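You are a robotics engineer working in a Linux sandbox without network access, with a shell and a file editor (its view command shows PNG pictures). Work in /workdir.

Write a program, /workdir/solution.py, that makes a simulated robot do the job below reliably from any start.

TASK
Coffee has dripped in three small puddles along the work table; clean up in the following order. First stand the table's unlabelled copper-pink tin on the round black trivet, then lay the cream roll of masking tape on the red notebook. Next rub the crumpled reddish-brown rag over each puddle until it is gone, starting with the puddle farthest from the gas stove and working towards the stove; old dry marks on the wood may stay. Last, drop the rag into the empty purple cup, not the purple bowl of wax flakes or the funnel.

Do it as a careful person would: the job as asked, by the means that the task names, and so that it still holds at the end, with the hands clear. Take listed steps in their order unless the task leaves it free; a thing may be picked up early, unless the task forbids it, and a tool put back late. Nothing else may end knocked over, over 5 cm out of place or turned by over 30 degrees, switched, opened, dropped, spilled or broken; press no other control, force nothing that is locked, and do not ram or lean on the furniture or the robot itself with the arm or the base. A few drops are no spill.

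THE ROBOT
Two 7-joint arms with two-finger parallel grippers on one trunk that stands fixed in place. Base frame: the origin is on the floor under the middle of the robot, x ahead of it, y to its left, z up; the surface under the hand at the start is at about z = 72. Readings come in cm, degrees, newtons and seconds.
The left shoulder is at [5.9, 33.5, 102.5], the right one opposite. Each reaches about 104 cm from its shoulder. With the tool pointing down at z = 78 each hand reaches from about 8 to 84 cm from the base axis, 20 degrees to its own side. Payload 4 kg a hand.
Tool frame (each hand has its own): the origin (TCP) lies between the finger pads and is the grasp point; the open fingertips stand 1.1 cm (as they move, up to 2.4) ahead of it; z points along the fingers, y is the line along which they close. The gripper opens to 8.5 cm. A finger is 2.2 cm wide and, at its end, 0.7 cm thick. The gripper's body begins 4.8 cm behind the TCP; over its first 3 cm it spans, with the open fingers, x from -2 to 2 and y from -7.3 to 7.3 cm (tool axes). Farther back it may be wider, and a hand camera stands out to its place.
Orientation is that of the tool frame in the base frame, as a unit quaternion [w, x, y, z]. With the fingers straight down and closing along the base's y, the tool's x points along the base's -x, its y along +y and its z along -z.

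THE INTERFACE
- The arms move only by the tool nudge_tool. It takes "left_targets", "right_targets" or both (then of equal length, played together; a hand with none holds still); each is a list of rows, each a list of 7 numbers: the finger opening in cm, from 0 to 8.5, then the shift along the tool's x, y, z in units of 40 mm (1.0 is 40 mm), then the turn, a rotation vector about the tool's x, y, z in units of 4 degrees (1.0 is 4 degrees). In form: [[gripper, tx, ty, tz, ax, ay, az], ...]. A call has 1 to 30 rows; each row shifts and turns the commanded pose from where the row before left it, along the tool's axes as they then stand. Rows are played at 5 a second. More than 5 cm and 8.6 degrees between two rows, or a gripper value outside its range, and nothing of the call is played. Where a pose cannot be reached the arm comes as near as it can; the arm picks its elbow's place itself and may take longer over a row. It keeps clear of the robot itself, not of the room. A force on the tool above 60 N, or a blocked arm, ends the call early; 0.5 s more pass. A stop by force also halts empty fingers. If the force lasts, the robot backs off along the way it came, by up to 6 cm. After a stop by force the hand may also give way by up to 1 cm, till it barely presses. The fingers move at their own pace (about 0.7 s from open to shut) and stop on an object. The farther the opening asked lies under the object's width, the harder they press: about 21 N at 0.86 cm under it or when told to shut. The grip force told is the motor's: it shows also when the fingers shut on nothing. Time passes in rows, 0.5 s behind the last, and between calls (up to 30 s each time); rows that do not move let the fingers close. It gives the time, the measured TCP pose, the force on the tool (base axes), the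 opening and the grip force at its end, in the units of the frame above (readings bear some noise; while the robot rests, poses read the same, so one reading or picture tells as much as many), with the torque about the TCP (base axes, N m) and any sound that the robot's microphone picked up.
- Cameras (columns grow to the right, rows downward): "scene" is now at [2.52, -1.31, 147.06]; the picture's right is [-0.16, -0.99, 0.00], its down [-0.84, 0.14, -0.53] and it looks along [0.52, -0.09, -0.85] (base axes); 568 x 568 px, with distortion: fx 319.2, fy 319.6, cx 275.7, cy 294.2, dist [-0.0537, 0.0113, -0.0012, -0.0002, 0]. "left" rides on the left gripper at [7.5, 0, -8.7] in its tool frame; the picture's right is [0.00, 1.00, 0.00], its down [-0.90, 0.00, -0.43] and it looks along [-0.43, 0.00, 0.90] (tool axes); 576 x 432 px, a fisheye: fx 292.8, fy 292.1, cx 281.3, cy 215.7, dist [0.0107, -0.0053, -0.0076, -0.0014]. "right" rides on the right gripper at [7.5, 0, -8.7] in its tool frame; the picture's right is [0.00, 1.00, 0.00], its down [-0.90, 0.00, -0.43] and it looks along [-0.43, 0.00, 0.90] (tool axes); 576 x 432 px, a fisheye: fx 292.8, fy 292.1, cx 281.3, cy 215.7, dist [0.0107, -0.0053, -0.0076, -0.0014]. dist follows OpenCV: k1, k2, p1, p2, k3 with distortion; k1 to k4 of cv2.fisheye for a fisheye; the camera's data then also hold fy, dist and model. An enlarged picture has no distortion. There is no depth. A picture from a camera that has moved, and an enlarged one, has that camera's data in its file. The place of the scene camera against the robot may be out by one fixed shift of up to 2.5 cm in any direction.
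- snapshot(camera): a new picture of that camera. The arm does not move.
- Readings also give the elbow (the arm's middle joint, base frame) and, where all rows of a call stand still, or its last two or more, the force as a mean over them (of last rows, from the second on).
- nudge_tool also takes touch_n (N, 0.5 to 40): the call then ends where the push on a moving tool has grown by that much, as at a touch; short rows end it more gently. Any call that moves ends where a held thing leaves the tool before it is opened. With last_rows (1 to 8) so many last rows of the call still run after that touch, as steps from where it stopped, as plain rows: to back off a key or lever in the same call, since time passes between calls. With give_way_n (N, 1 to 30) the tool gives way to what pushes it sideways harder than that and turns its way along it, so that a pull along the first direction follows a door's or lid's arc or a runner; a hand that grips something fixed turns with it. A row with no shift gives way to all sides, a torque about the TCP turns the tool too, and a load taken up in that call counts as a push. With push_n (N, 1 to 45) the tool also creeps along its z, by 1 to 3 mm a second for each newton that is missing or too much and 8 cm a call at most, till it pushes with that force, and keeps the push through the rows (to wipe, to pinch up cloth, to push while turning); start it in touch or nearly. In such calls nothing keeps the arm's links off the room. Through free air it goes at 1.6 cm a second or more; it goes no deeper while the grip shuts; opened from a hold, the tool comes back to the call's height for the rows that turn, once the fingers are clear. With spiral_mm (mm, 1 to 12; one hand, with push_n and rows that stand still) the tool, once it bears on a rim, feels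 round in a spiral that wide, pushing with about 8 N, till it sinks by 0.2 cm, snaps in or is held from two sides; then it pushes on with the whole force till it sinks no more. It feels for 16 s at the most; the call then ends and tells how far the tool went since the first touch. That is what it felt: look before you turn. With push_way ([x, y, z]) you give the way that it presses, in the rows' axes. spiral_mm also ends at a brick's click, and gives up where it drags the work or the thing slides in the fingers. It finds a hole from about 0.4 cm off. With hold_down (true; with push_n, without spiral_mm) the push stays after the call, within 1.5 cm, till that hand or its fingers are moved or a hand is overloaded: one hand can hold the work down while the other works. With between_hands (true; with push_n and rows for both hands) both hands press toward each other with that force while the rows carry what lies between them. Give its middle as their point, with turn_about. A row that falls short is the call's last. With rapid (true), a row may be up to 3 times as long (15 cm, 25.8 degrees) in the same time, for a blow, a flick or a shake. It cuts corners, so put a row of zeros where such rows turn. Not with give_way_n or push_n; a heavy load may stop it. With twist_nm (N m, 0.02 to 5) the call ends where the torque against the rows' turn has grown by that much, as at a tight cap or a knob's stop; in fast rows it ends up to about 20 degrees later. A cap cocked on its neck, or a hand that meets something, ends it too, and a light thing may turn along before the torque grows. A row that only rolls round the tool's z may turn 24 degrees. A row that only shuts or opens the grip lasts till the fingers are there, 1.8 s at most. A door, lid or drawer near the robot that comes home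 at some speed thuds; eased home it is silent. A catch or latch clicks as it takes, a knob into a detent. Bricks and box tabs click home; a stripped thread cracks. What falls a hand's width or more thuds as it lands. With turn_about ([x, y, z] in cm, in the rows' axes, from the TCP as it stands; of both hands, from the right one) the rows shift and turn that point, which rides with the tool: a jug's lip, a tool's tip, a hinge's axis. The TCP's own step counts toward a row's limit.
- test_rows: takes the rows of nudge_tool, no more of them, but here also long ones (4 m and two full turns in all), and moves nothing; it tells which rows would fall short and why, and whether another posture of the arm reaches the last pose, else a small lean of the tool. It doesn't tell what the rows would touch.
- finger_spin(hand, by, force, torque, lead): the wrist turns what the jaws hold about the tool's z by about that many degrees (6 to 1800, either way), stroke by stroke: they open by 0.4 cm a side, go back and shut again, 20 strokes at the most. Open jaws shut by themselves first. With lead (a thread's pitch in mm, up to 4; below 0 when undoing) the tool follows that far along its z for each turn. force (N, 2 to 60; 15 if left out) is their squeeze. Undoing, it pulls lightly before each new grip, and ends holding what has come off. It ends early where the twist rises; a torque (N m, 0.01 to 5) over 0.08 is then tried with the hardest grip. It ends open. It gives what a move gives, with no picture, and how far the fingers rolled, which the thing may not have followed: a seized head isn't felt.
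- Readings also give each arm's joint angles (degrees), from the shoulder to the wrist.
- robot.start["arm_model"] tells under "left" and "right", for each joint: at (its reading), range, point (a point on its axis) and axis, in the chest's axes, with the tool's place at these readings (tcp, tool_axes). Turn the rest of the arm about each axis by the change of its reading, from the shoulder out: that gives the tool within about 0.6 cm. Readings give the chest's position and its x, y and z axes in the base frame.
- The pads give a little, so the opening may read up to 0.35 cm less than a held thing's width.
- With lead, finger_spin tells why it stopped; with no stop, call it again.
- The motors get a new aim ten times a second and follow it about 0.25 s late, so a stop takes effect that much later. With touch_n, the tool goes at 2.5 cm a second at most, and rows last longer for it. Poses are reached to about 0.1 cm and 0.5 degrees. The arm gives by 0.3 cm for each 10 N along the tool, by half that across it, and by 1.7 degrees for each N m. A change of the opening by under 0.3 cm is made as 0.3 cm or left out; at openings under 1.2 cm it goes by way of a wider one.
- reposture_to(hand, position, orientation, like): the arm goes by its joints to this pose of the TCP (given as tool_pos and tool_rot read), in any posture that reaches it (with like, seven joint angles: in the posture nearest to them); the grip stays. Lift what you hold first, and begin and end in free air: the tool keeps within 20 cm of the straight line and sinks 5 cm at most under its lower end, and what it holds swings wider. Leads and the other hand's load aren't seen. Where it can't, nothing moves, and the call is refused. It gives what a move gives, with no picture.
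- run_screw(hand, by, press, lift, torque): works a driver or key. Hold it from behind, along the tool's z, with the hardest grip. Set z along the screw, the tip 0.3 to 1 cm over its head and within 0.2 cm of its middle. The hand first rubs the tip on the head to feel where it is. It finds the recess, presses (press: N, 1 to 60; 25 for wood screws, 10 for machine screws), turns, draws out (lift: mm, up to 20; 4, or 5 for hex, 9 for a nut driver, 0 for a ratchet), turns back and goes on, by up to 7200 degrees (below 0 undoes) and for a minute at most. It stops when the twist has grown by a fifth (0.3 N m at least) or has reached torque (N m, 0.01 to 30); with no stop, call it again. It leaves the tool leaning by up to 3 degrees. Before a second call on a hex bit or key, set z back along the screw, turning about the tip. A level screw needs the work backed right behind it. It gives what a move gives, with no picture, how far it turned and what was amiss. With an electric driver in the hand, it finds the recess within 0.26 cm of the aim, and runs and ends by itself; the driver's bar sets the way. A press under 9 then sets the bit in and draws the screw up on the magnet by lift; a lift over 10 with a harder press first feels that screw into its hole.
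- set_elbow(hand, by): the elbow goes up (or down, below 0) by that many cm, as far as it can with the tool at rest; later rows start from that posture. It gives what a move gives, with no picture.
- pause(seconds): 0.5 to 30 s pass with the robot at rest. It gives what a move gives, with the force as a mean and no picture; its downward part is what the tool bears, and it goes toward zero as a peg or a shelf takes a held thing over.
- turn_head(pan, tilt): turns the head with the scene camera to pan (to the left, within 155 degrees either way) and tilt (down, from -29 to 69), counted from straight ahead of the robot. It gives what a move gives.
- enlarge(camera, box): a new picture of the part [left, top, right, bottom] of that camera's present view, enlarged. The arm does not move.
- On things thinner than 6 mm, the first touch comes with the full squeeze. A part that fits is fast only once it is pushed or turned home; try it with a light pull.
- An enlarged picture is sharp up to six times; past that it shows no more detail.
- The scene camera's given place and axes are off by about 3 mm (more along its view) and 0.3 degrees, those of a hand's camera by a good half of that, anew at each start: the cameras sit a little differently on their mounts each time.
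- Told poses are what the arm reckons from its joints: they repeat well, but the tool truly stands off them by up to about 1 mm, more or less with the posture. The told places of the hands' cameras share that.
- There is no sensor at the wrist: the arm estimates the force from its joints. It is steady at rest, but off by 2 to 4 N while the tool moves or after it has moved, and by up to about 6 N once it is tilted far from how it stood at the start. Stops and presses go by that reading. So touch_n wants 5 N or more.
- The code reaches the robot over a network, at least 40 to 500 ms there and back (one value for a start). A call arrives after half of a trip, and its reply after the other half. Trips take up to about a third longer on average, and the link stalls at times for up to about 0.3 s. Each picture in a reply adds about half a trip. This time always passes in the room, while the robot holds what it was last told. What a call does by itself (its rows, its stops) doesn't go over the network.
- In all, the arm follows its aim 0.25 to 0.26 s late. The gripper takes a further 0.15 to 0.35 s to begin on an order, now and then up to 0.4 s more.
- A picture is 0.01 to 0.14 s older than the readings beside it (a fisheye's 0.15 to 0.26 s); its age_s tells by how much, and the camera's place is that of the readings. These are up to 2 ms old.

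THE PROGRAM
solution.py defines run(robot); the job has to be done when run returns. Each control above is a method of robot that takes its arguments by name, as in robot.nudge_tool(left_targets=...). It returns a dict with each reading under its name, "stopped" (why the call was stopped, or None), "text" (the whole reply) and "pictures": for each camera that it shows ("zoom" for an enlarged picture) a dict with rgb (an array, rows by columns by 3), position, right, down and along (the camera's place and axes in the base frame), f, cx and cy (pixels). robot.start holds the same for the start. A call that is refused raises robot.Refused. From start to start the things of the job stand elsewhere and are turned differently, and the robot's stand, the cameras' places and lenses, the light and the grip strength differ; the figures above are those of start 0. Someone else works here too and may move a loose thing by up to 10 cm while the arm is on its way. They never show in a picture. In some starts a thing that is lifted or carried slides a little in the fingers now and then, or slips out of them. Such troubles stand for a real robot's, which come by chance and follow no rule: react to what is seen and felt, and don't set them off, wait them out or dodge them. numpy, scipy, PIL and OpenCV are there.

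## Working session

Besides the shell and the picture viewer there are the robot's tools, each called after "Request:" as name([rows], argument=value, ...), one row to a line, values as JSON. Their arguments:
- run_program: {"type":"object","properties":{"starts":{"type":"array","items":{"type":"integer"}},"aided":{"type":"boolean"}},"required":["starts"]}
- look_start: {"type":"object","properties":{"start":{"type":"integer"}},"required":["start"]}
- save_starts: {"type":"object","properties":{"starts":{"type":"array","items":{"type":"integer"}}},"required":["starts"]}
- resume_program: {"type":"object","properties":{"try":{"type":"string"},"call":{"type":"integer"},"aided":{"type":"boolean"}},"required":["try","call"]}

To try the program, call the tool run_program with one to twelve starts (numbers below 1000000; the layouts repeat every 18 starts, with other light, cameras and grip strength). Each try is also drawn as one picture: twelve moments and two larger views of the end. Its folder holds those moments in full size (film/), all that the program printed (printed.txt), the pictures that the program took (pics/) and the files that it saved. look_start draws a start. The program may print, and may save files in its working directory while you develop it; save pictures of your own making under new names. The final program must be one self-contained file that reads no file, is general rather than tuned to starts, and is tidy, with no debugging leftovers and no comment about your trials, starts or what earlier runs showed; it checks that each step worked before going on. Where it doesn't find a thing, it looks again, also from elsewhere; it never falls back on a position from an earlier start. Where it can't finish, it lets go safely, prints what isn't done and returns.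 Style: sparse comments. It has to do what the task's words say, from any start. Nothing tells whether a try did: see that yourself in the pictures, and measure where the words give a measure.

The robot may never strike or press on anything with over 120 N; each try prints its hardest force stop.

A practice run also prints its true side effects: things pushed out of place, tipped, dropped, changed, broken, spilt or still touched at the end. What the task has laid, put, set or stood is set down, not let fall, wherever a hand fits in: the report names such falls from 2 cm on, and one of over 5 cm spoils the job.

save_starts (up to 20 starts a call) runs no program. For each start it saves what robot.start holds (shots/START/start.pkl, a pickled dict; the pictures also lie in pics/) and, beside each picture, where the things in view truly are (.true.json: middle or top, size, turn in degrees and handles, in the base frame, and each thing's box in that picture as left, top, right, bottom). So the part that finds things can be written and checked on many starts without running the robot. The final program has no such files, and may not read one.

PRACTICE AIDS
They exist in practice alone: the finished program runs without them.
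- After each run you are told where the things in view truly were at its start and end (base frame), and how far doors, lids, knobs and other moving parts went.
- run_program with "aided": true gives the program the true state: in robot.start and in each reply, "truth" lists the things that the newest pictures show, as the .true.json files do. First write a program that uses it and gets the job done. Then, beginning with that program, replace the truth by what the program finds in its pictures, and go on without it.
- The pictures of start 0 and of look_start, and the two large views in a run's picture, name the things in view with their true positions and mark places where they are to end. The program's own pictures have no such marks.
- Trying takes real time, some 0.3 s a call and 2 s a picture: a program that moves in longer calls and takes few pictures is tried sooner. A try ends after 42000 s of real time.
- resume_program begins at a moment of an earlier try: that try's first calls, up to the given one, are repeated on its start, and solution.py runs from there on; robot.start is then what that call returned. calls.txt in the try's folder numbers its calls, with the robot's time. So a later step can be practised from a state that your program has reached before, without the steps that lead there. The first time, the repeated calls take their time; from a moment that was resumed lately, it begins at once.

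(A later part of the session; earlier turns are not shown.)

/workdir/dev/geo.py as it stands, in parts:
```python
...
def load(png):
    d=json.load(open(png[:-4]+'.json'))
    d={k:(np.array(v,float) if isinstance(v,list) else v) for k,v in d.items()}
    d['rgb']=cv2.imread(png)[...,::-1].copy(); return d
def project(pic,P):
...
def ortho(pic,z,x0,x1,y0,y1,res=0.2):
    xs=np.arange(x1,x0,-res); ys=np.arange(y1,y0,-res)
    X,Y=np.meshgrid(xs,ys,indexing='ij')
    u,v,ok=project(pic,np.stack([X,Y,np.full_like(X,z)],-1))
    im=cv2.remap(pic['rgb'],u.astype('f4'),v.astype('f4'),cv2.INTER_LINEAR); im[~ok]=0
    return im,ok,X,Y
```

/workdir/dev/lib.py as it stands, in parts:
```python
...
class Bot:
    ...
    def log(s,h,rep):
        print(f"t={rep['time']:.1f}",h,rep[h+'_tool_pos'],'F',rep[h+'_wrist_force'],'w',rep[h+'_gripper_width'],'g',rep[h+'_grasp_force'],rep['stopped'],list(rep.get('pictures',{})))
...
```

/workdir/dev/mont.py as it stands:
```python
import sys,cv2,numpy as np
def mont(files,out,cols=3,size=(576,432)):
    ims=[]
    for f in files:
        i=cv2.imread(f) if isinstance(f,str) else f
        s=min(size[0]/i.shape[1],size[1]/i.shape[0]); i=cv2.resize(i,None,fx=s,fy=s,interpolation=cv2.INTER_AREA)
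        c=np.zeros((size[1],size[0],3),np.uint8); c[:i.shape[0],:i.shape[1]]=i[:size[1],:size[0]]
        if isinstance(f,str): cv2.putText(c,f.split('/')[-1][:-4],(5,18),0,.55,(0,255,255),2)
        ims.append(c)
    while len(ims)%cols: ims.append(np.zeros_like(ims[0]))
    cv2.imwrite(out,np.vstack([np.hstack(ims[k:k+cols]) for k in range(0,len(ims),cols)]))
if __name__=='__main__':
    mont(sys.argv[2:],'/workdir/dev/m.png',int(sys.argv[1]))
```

Request:
resume_program(try="runs/005_start0", call=62, aided=true)

```text
start 0: the program ran to its end; ended at 170 s after 33 calls; force stops 0; side effects: none; picture: runs/006_start0/film.png
truly, at the start (base frame, cm): empty tin middle [38.0, -3.0, 74.7], turned -90.0 degrees; trivet top [33.6, -41.2, 73.8], turned -164.0 degrees; masking tape roll middle [38.0, 20.0, 72.9], turned -90.0 degrees; notebook middle [68.8, 1.0, 72.3], turned -76.0 degrees; rag middle [55.0, 15.1, 72.8], its own corners [[50.5, 18.7, 72.5], [51.6, 11.7, 72.0], [59.0, 11.6, 72.5], [59.1, 18.4, 72.6]], 62% lying open; plastic cup middle [53.6, 30.9, 74.8], turned 169.0 degrees; tin lid middle [38.0, -3.0, 76.9], turned -90.0 degrees; fresh tissue middle [62.9, -25.0, 72.1], its own corners [[58.1, -19.5, 72.1], [57.0, -29.4, 72.0], [67.3, -30.5, 72.0], [68.2, -20.6, 72.0]], 100% lying open; spoon middle [64.0, -13.5, 72.9], turned 6.0 degrees; strip of masking tape middle [41.9, 21.3, 72.9], turned 108.0 degrees; tin lid middle [79.5, -25.0, 76.9], turned -50.0 degrees; notebook cover middle [68.8, 1.0, 72.6], turned to -0.0 degrees (shut 0.0, open 178.0); crumpled tissue middle [65.5, 37.4, 72.9], its own corners [[62.8, 41.0, 72.6], [63.4, 34.7, 72.0], [68.2, 34.4, 72.0], [67.6, 39.9, 72.1]], 61% lying open; empty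 tin middle [79.5, -25.0, 74.7], turned -50.0 degrees; scale power button middle [75.7, 21.7, 74.4], slid to -0.0 (shut 0.0, open 0.1); scale tare button middle [76.0, 20.0, 74.4], slid to -0.0 (shut 0.0, open 0.1)
truly, at the end (base frame, cm): empty tin middle [33.5, -41.2, 76.5], turned -90.0 degrees; masking tape roll middle [68.9, 1.2, 73.6], turned -89.0 degrees; notebook middle [68.9, 1.1, 72.3], turned -75.0 degrees; rag middle [53.5, 31.3, 73.8], its own corners [[51.3, 33.8, 75.9], [51.1, 31.2, 73.5], [56.7, 29.3, 73.5], [56.3, 32.8, 72.4]], 24% lying open; plastic cup middle [53.6, 30.9, 74.8], turned 169.0 degrees; tin lid middle [33.5, -41.2, 78.7], turned -90.0 degrees; crumpled tissue middle [65.5, 37.4, 72.9], its own corners [[62.8, 41.0, 72.6], [63.4, 34.7, 72.0], [68.2, 34.4, 72.0], [67.6, 39.9, 72.1]], 61% lying open; strip of masking tape middle [42.9, 21.7, 72.1], turned 108.0 degrees; trivet middle [33.6, -41.2, 72.9], turned -164.0 degrees; scale power button middle [75.7, 21.7, 74.4], slid to -0.0 (shut 0.0, open 0.1); lighter middle [74.4, 41.8, 72.6], turned -60.0 degrees; scale tare button middle [76.0, 20.0, 74.4], slid to -0.0 (shut 0.0, open 0.1); scale light button middle [76.2, 18.3, 74.4], slid to -0.0 (shut 0.0, open 0.1); wooden stick middle [83.4, 30.3, 76.5], turned -108.0 degrees; tin lid middle [75.5, 49.6, 72.6], turned -90.0 degrees; wooden stick middle [83.6, 37.8, 76.5], turned -148.0 degrees
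truly, parts that move: notebook cover turns from 0 (shut) to 178 (open) degrees: -0 at the start, -0 to -0 on the way, -0 at the end; scale power button slides from 0 (shut) to 1 (open) mm: -0 at the start, -0 to -0 on the way, -0 at the end; scale tare button slides from 0 (shut) to 1 (open) mm: -0 at the start, -0 to -0 on the way, -0 at the end; scale light button slides from 0 (shut) to 1 (open) mm: -0 at the start, -0 to -0 on the way, -0 at the end
t=101.5 left [46.07, 29.98, 86.05] F [1.8, -0.3, 0.4] w 0.14 g 20.8 None []
t=102.9 left [40.14, 30.01, 77.03] F [0.8, 0.2, 0.1] w 0.14 g 20.9 None []
t=105.3 left [40.18, 30.05, 74.53] F [1.0, 0.9, 1.0] w 0.14 g 20.6 stopped in row 9 (left hand): the force on the tool changed by as much as was asked; the commanded pose now lies on the row's line, as far along as the tool got []
t=111.3 left [41.54, 29.7, 74.49] F [0.2, -1.8, 3.6] w 0.14 g 21.4 None []
t=112.4 left [40.12, 30.18, 79.76] F [0.8, -0.5, -1.8] w 0.14 g 20.6 None []
t=113.6 left [46.11, 29.95, 86.08] F [0.4, 0.0, -1.6] w 0.14 g 20.1 None []
t=125.9 left [40.01, 30.01, 76.97] F [1.1, 0.3, -1.1] w 0.14 g 20.8 None []
t=128.1 left [40.08, 30.0, 74.54] F [0.0, -0.1, 0.8] w 0.14 g 20.8 stopped in row 8 (left hand): the force on the tool changed by as much as was asked; the commanded pose now lies on the row's line, as far along as the tool got []
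t=134.2 left [41.7, 29.8, 74.51] F [-1.6, -1.8, 3.8] w 0.14 g 20.1 None []
t=135.2 left [40.03, 30.11, 79.74] F [1.1, -0.3, -1.9] w 0.14 g 21.1 None []
t=136.4 left [46.07, 30.03, 86.01] F [1.5, 1.1, -0.1] w 0.14 g 20.5 None []
t=148.6 left [42.97, 26.02, 76.96] F [-0.3, 1.0, -0.6] w 0.14 g 20.6 None []
t=150.9 left [43.02, 26.02, 74.53] F [0.0, -0.7, 0.5] w 0.14 g 20.5 stopped in row 8 (left hand): the force on the tool changed by as much as was asked; the commanded pose now lies on the row's line, as far along as the tool got []
t=154.5 left [42.86, 12.18, 74.54] F [-2.0, 5.4, 7.5] w 0.14 g 20.8 None []
t=155.6 left [42.89, 11.93, 79.72] F [0.5, -0.3, -1.3] w 0.14 g 20.8 None []
t=157.1 left [48.92, 21.66, 86.06] F [0.4, -1.2, -0.8] w 0.14 g 20.6 None []
t=158.6 left [53.57, 30.83, 85.95] F [2.7, -3.3, -2.4] w 0.14 g 20.7 None []
t=163.2 left [53.57, 30.86, 76.48] F [0.0, 0.7, -0.1] w 0.14 g 20.9 None []
t=165.2 left [53.56, 30.87, 76.49] F [0.6, -0.8, 0.0] w 3.49 g 0.0 None []
t=167.0 left [53.57, 30.98, 88.07] F [0.3, -0.3, -3.1] w 3.49 g 0.0 None []
t=169.3 left [53.57, 30.98, 88.02] F [0.9, -0.8, -2.9] w 8.5 g 0.0 None []
[{'name': 'rag', 'centre': [53.5, 31.3, 73.8], 'corners': [[56.3, 33.0, 72.7], [51.3, 33.8, 75.9], [50.0, 30.2, 75.2], [56.2, 28.7, 74.0]], 'top_z': 76.6, 'own_corners': [[51.3, 33.8, 75.9], [51.1, 31.2, 73.5], [56.7, 29.3, 73.5], [56.3, 32.8, 72.4]], 'lies_open': 0.24}]
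```

```bash
cd /workdir/runs/006_start0/pics; python3 /workdir/dev/mont.py 3 $(ls *.png | grep -v ^000 | tail -9)
```

```text
(no output)
```

View /workdir/dev/m.png

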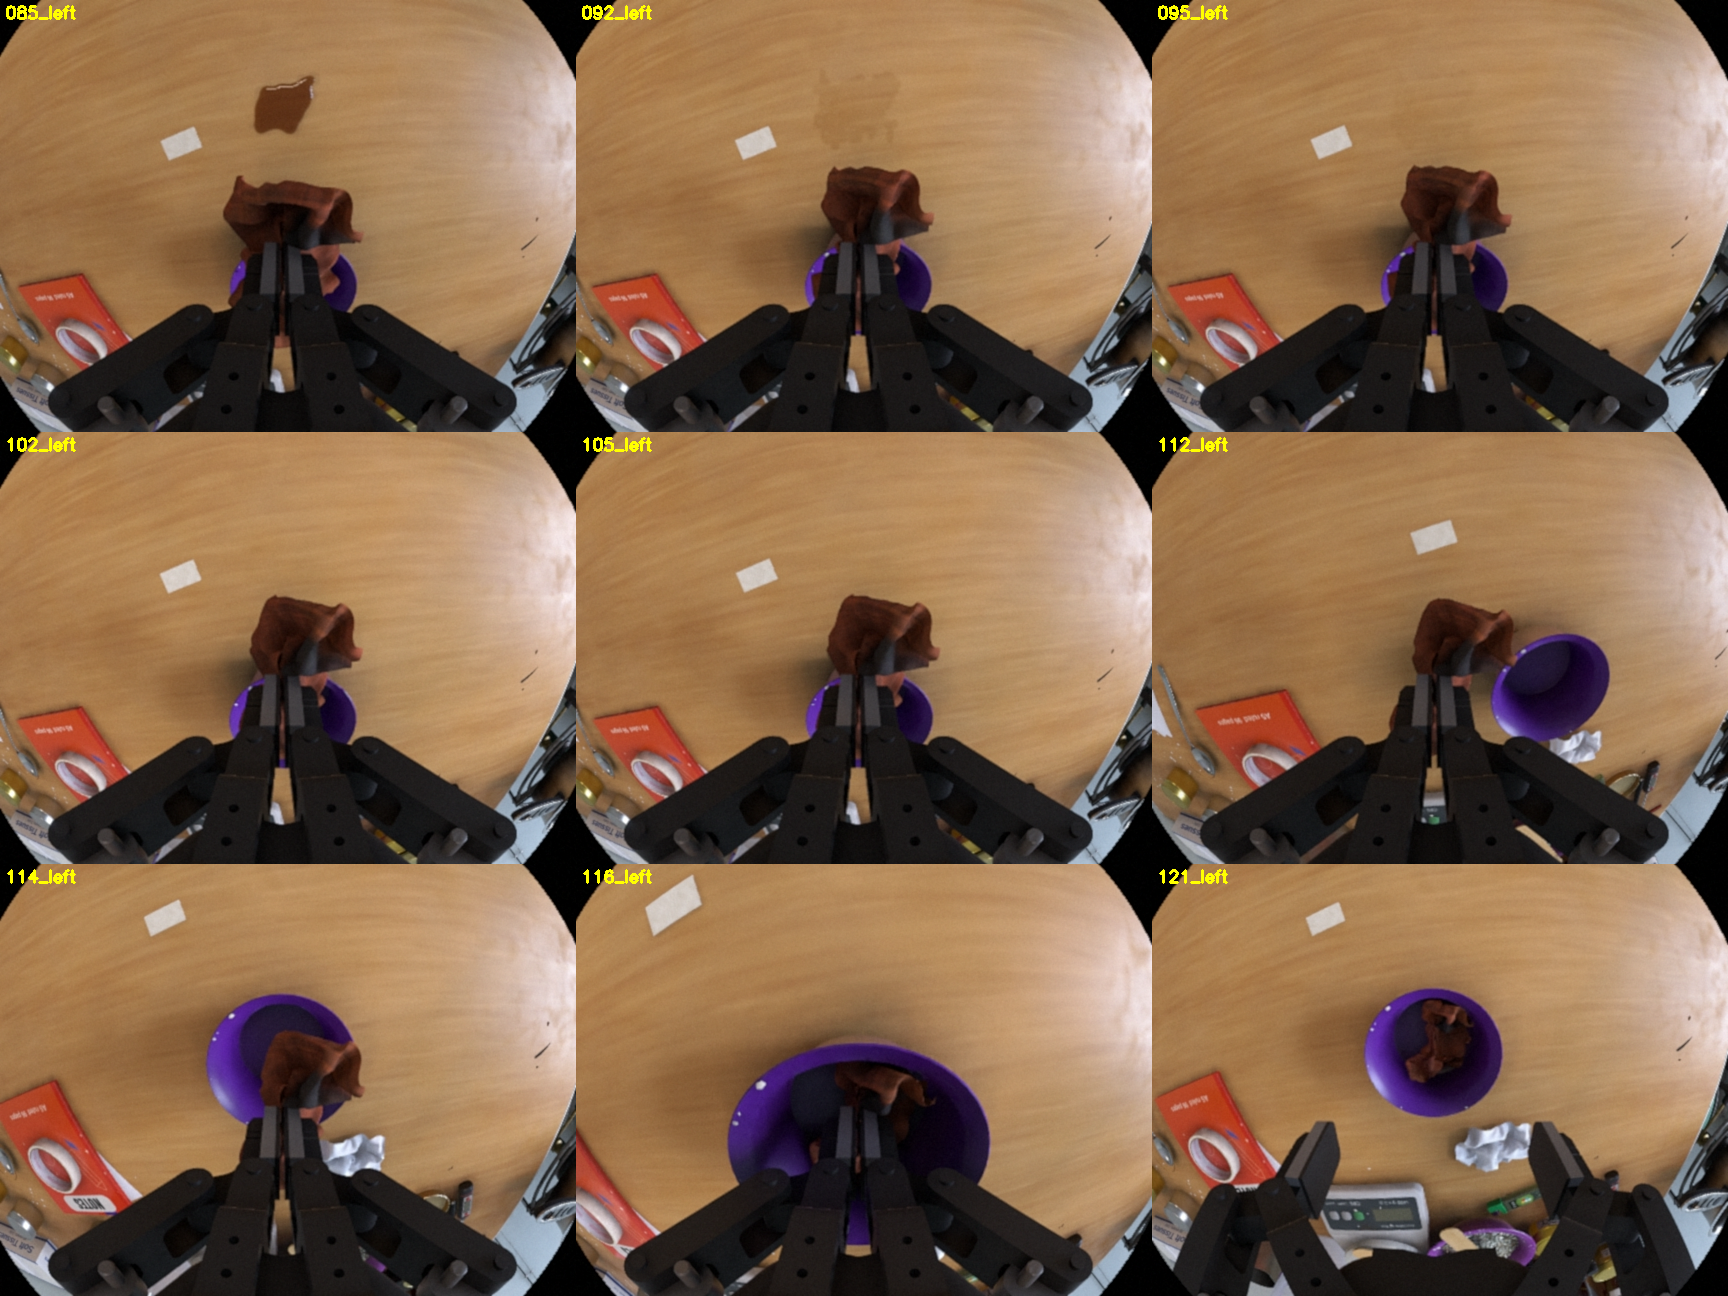

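Request:
save_starts(starts=[18,19,20,21,22,23,24,25,26,27,28,29,30,31,32,33,34,35,36,37])

```text
shots/18: start.pkl, pics/000_scene.true.json, pics/000_right.true.json, pics/000_left.true.json
shots/19: start.pkl, pics/000_scene.true.json, pics/000_right.true.json, pics/000_left.true.json
shots/20: start.pkl, pics/000_scene.true.json, pics/000_right.true.json, pics/000_left.true.json
shots/21: start.pkl, pics/000_scene.true.json, pics/000_right.true.json, pics/000_left.true.json
shots/22: start.pkl, pics/000_scene.true.json, pics/000_right.true.json, pics/000_left.true.json
shots/23: start.pkl, pics/000_scene.true.json, pics/000_right.true.json, pics/000_left.true.json
shots/24: start.pkl, pics/000_scene.true.json, pics/000_right.true.json, pics/000_left.true.json
shots/25: start.pkl, pics/000_scene.true.json, pics/000_right.true.json, pics/000_left.true.json
shots/26: start.pkl, pics/000_scene.true.json, pics/000_right.true.json, pics/000_left.true.json
shots/27: start.pkl, pics/000_scene.true.json, pics/000_right.true.json, pics/000_left.true.json
shots/28: start.pkl, pics/000_scene.true.json, pics/000_right.true.json, pics/000_left.true.json
shots/29: start.pkl, pics/000_scene.true.json, pics/000_right.true.json, pics/000_left.true.json
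shots/30: start.pkl, pics/000_scene.true.json, pics/000_right.true.json, pics/000_left.true.json
shots/31: start.pkl, pics/000_scene.true.json, pics/000_right.true.json, pics/000_left.true.json
shots/32: start.pkl, pics/000_scene.true.json, pics/000_right.true.json, pics/000_left.true.json
shots/33: start.pkl, pics/000_scene.true.json, pics/000_right.true.json, pics/000_left.true.json
shots/34: start.pkl, pics/000_scene.true.json, pics/000_right.true.json, pics/000_left.true.json
shots/35: start.pkl, pics/000_scene.true.json, pics/000_right.true.json, pics/000_left.true.json
shots/36: start.pkl, pics/000_scene.true.json, pics/000_right.true.json, pics/000_left.true.json
shots/37: start.pkl, pics/000_scene.true.json, pics/000_right.true.json, pics/000_left.true.json
```

Request:
save_starts(starts=[38,39,40,41,42,43,44,45,46,47,48,49,50,51,52,53,54,55,56,57])

```text
shots/38: start.pkl, pics/000_scene.true.json, pics/000_right.true.json, pics/000_left.true.json
shots/39: start.pkl, pics/000_scene.true.json, pics/000_right.true.json, pics/000_left.true.json
shots/40: start.pkl, pics/000_scene.true.json, pics/000_right.true.json, pics/000_left.true.json
shots/41: start.pkl, pics/000_scene.true.json, pics/000_right.true.json, pics/000_left.true.json
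shots/42: start.pkl, pics/000_scene.true.json, pics/000_right.true.json, pics/000_left.true.json
shots/43: start.pkl, pics/000_scene.true.json, pics/000_right.true.json, pics/000_left.true.json
shots/44: start.pkl, pics/000_scene.true.json, pics/000_right.true.json, pics/000_left.true.json
shots/45: start.pkl, pics/000_scene.true.json, pics/000_right.true.json, pics/000_left.true.json
shots/46: start.pkl, pics/000_scene.true.json, pics/000_right.true.json, pics/000_left.true.json
shots/47: start.pkl, pics/000_scene.true.json, pics/000_right.true.json, pics/000_left.true.json
shots/48: start.pkl, pics/000_scene.true.json, pics/000_right.true.json, pics/000_left.true.json
shots/49: start.pkl, pics/000_scene.true.json, pics/000_right.true.json, pics/000_left.true.json
shots/50: start.pkl, pics/000_scene.true.json, pics/000_right.true.json, pics/000_left.true.json
shots/51: start.pkl, pics/000_scene.true.json, pics/000_right.true.json, pics/000_left.true.json
shots/52: start.pkl, pics/000_scene.true.json, pics/000_right.true.json, pics/000_left.true.json
shots/53: start.pkl, pics/000_scene.true.json, pics/000_right.true.json, pics/000_left.true.json
shots/54: start.pkl, pics/000_scene.true.json, pics/000_right.true.json, pics/000_left.true.json
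shots/55: start.pkl, pics/000_scene.true.json, pics/000_right.true.json, pics/000_left.true.json
shots/56: start.pkl, pics/000_scene.true.json, pics/000_right.true.json, pics/000_left.true.json
shots/57: start.pkl, pics/000_scene.true.json, pics/000_right.true.json, pics/000_left.true.json
```

```bash
cd /workdir; cat > dev/colors.py <<'EOF'
import sys,json,glob; sys.path.insert(0,'dev')
from geo import *
def truth(i):
    T={}
    for c in ['scene','left','right']:
        for t in json.load(open(f'shots/{i}/pics/000_{c}.true.json'))['things']:
            p=t.get('centre',t.get('top'))
            if t['name']=='empty tin' and p[0]>60: continue
            T[t['name']]=np.array(p[:2])
    return T
def feat(p):
    im,ok,X,Y=ortho(p,72,20,80,-60,60,1.0)
    px=im[ok].astype(float); hsv=cv2.cvtColor(im,cv2.COLOR_RGB2HSV)[ok]
    w=(hsv[:,0]>=9)&(hsv[:,0]<=24)&(hsv[:,1]>60)&(hsv[:,2]>70)
    wood=np.median(px[w],0)
    L=np.log(cv2.GaussianBlur(p['rgb'].astype('f4'),(0,0),.6)/wood.astype('f4')+.06)-np.log(1.06)
    return np.dstack([L[...,1],L[...,0]-L[...,1],L[...,2]-L[...,1]]).astype('f4'),wood
def ring(c,z,r0,r1):
    r,a=np.meshgrid(np.linspace(r0,r1,4),np.linspace(0,6.28,24,endpoint=False))
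    return np.stack([c[0]+r*np.cos(a),c[1]+r*np.sin(a),z+0*r],-1)
if __name__=='__main__':
  S={}
  for i in range(58):
    T=truth(i); o=T['rag']-[55,15.1]
    for c in ['left','right']:
        p=load(f'shots/{i}/pics/000_{c}.png'); F,wood=feat(p)
        S.setdefault('woodrgb',[]).append(wood[None])
        for n,P in dict(lid=ring(T['empty tin'],77.5,0,2.3),tape=ring(T['masking tape roll'],73.8,3.7,3.9),trivet=ring(T['trivet'],73.8,8.3,8.7),note=ring(T['notebook'],72.6,0,5),rag=ring(T['rag'],73,0,2.8),cup=ring(T['plastic cup'],77.6,0,4.5),p1=ring(o+[47.2,-4.7],72,0,1),p2=ring(o+[40.2,9.3],72,0,1),p3=ring(o+[40.1,30],72,0,1),gold=ring(o+[79.5,-25],77.5,0,2.3),silver=ring(o+[84.5,-16.5],77.5,0,2.3),wood=ring(o+[45,15],72,0,3),woodL=ring(o+[35,50],72,0,6),woodR=ring(o+[52,-16],72,0,4)).items():
            u,v,ok=project(p,P)
            if n not in('gold','silver','note'): ok&=v<250
            f=cv2.remap(F,u.astype('f4'),v.astype('f4'),1)[ok]
            if len(f)>40: S.setdefault(n+'_'+c[0],[]).append(np.median(f,0)[None])
  np.set_printoptions(precision=2,suppress=True)
  for n in sorted(S):
    A=np.vstack(S[n]); print(n.ljust(9),len(A),*[np.percentile(A[:,k],[0,10,50,90,100]) for k in range(3)])
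EOF
python3 dev/colors.py
```

```text
cup_l     53 [-1.92 -1.78 -1.3  -1.15 -1.07] [0.03 0.08 0.13 0.61 0.72] [0.99 1.   1.09 1.6  1.71]
cup_r     37 [-1.92 -1.78 -1.57 -1.37 -1.24] [0.24 0.29 0.38 0.49 0.56] [1.21 1.25 1.35 1.43 1.53]
gold_l    56 [-1.29 -0.21 -0.16 -0.13 -0.07] [-0.23 -0.21 -0.2  -0.19 -0.17] [-0.18 -0.14 -0.12 -0.08  0.35]
gold_r    58 [-1.   -0.12 -0.06 -0.01  0.02] [-0.22 -0.21 -0.2  -0.19 -0.15] [-0.2  -0.19 -0.17 -0.15  0.47]
lid_l     56 [-0.16 -0.13 -0.11 -0.06 -0.  ] [-0.07 -0.06 -0.05 -0.03 -0.02] [0.28 0.29 0.31 0.32 0.34]
lid_r     54 [0.3  0.39 0.55 0.67 0.7 ] [-0.35 -0.31 -0.23 -0.05 -0.  ] [0.21 0.25 0.29 0.39 0.47]
note_l    58 [-0.84 -0.72 -0.65 -0.59 -0.55] [-0.23 -0.22  0.75  0.79  0.81] [-0.28 -0.25 -0.15  0.44  0.47]
note_r    58 [-1.12 -0.5  -0.46 -0.39 -0.36] [-0.12  0.48  0.62  0.65  0.67] [0.01 0.05 0.08 0.16 0.31]
p1_l      58 [-1.   -0.97 -0.93 -0.88 -0.85] [0.31 0.34 0.36 0.38 0.4 ] [-0.49 -0.38 -0.17 -0.08 -0.02]
p1_r      58 [-0.85 -0.81 -0.76 -0.72 -0.67] [0.29 0.3  0.32 0.34 0.36] [-0.35 -0.28 -0.23 -0.17 -0.12]
p2_l      58 [-1.05 -1.   -0.94 -0.87 -0.85] [0.37 0.38 0.41 0.43 0.44] [-0.54 -0.48 -0.41 -0.33 -0.2 ]
p2_r      58 [-0.9  -0.86 -0.8  -0.75 -0.67] [0.31 0.34 0.35 0.38 0.43] [-0.57 -0.3  -0.2  -0.13 -0.09]
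p3_l      58 [-0.88 -0.8  -0.76 -0.69  0.5 ] [-0.26  0.28  0.32  0.34  0.36] [-0.38 -0.33 -0.24 -0.18  0.28]
p3_r      57 [-0.8  -0.75 -0.67 -0.06  0.5 ] [-0.29 -0.07  0.3   0.35  0.38] [-0.53 -0.46 -0.32  0.44  0.57]
rag_l     58 [-1.13 -0.85 -0.7  -0.59 -0.56] [0.22 0.24 0.26 0.31 0.35] [0.05 0.1  0.15 0.18 0.2 ]
rag_r     58 [-1.19 -0.95 -0.77 -0.64 -0.58] [0.28 0.29 0.32 0.36 0.41] [-0.04  0.01  0.07  0.09  0.11]
silver_l  58 [-2.08 -1.47 -1.2  -0.03  0.01] [-0.32 -0.3  -0.21 -0.15 -0.05] [0.23 0.35 0.42 0.46 0.47]
silver_r  58 [-0.08  0.03  0.07  0.11  0.14] [-0.35 -0.32 -0.31 -0.29 -0.28] [0.42 0.44 0.45 0.46 0.47]
tape_l    58 [-0.08  0.12  0.29  0.37  0.46] [-0.25 -0.22 -0.2  -0.16 -0.07] [0.24 0.33 0.37 0.41 0.43]
tape_r    57 [0.07 0.24 0.34 0.43 0.47] [-0.29 -0.22 -0.19 -0.17 -0.14] [0.31 0.34 0.36 0.39 0.42]
trivet_l  15 [-0.85 -0.84 -0.82 -0.79 -0.78] [-0.22 -0.21 -0.18 -0.13 -0.1 ] [0.3  0.34 0.4  0.43 0.45]
trivet_r  58 [-1.01 -0.83 -0.73 -0.67 -0.62] [-0.25 -0.23 -0.2  -0.17 -0.11] [0.31 0.37 0.42 0.44 0.46]
woodL_l   57 [0.08 0.13 0.18 0.23 0.3 ] [-0.13 -0.1  -0.07 -0.04 -0.02] [0.05 0.06 0.13 0.19 0.24]
woodL_r   16 [0.45 0.46 0.52 0.58 0.6 ] [-0.35 -0.3  -0.23 -0.2  -0.18] [0.41 0.42 0.44 0.46 0.47]
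woodR_l   56 [-0.19 -0.11 -0.04 -0.01  0.01] [-0.01  0.    0.02  0.03  0.04] [-0.05 -0.04 -0.03 -0.01  0.02]
woodR_r   58 [-0.1  -0.02  0.04  0.08  0.12] [-0.03 -0.    0.    0.01  0.02] [-0.05 -0.03 -0.02 -0.01  0.03]
wood_l    58 [0.01 0.04 0.07 0.11 0.14] [-0.02 -0.01  0.    0.01  0.02] [-0.04 -0.02 -0.01  0.    0.03]
wood_r    58 [0.11 0.15 0.21 0.27 0.33] [-0.2  -0.07 -0.04 -0.02 -0.  ] [0.01 0.05 0.13 0.2  0.3 ]
woodrgb   116 [140.  154.  174.5 203.  234. ] [ 98. 114. 128. 150. 171.] [ 60.  71.  81.  94. 110.]
```

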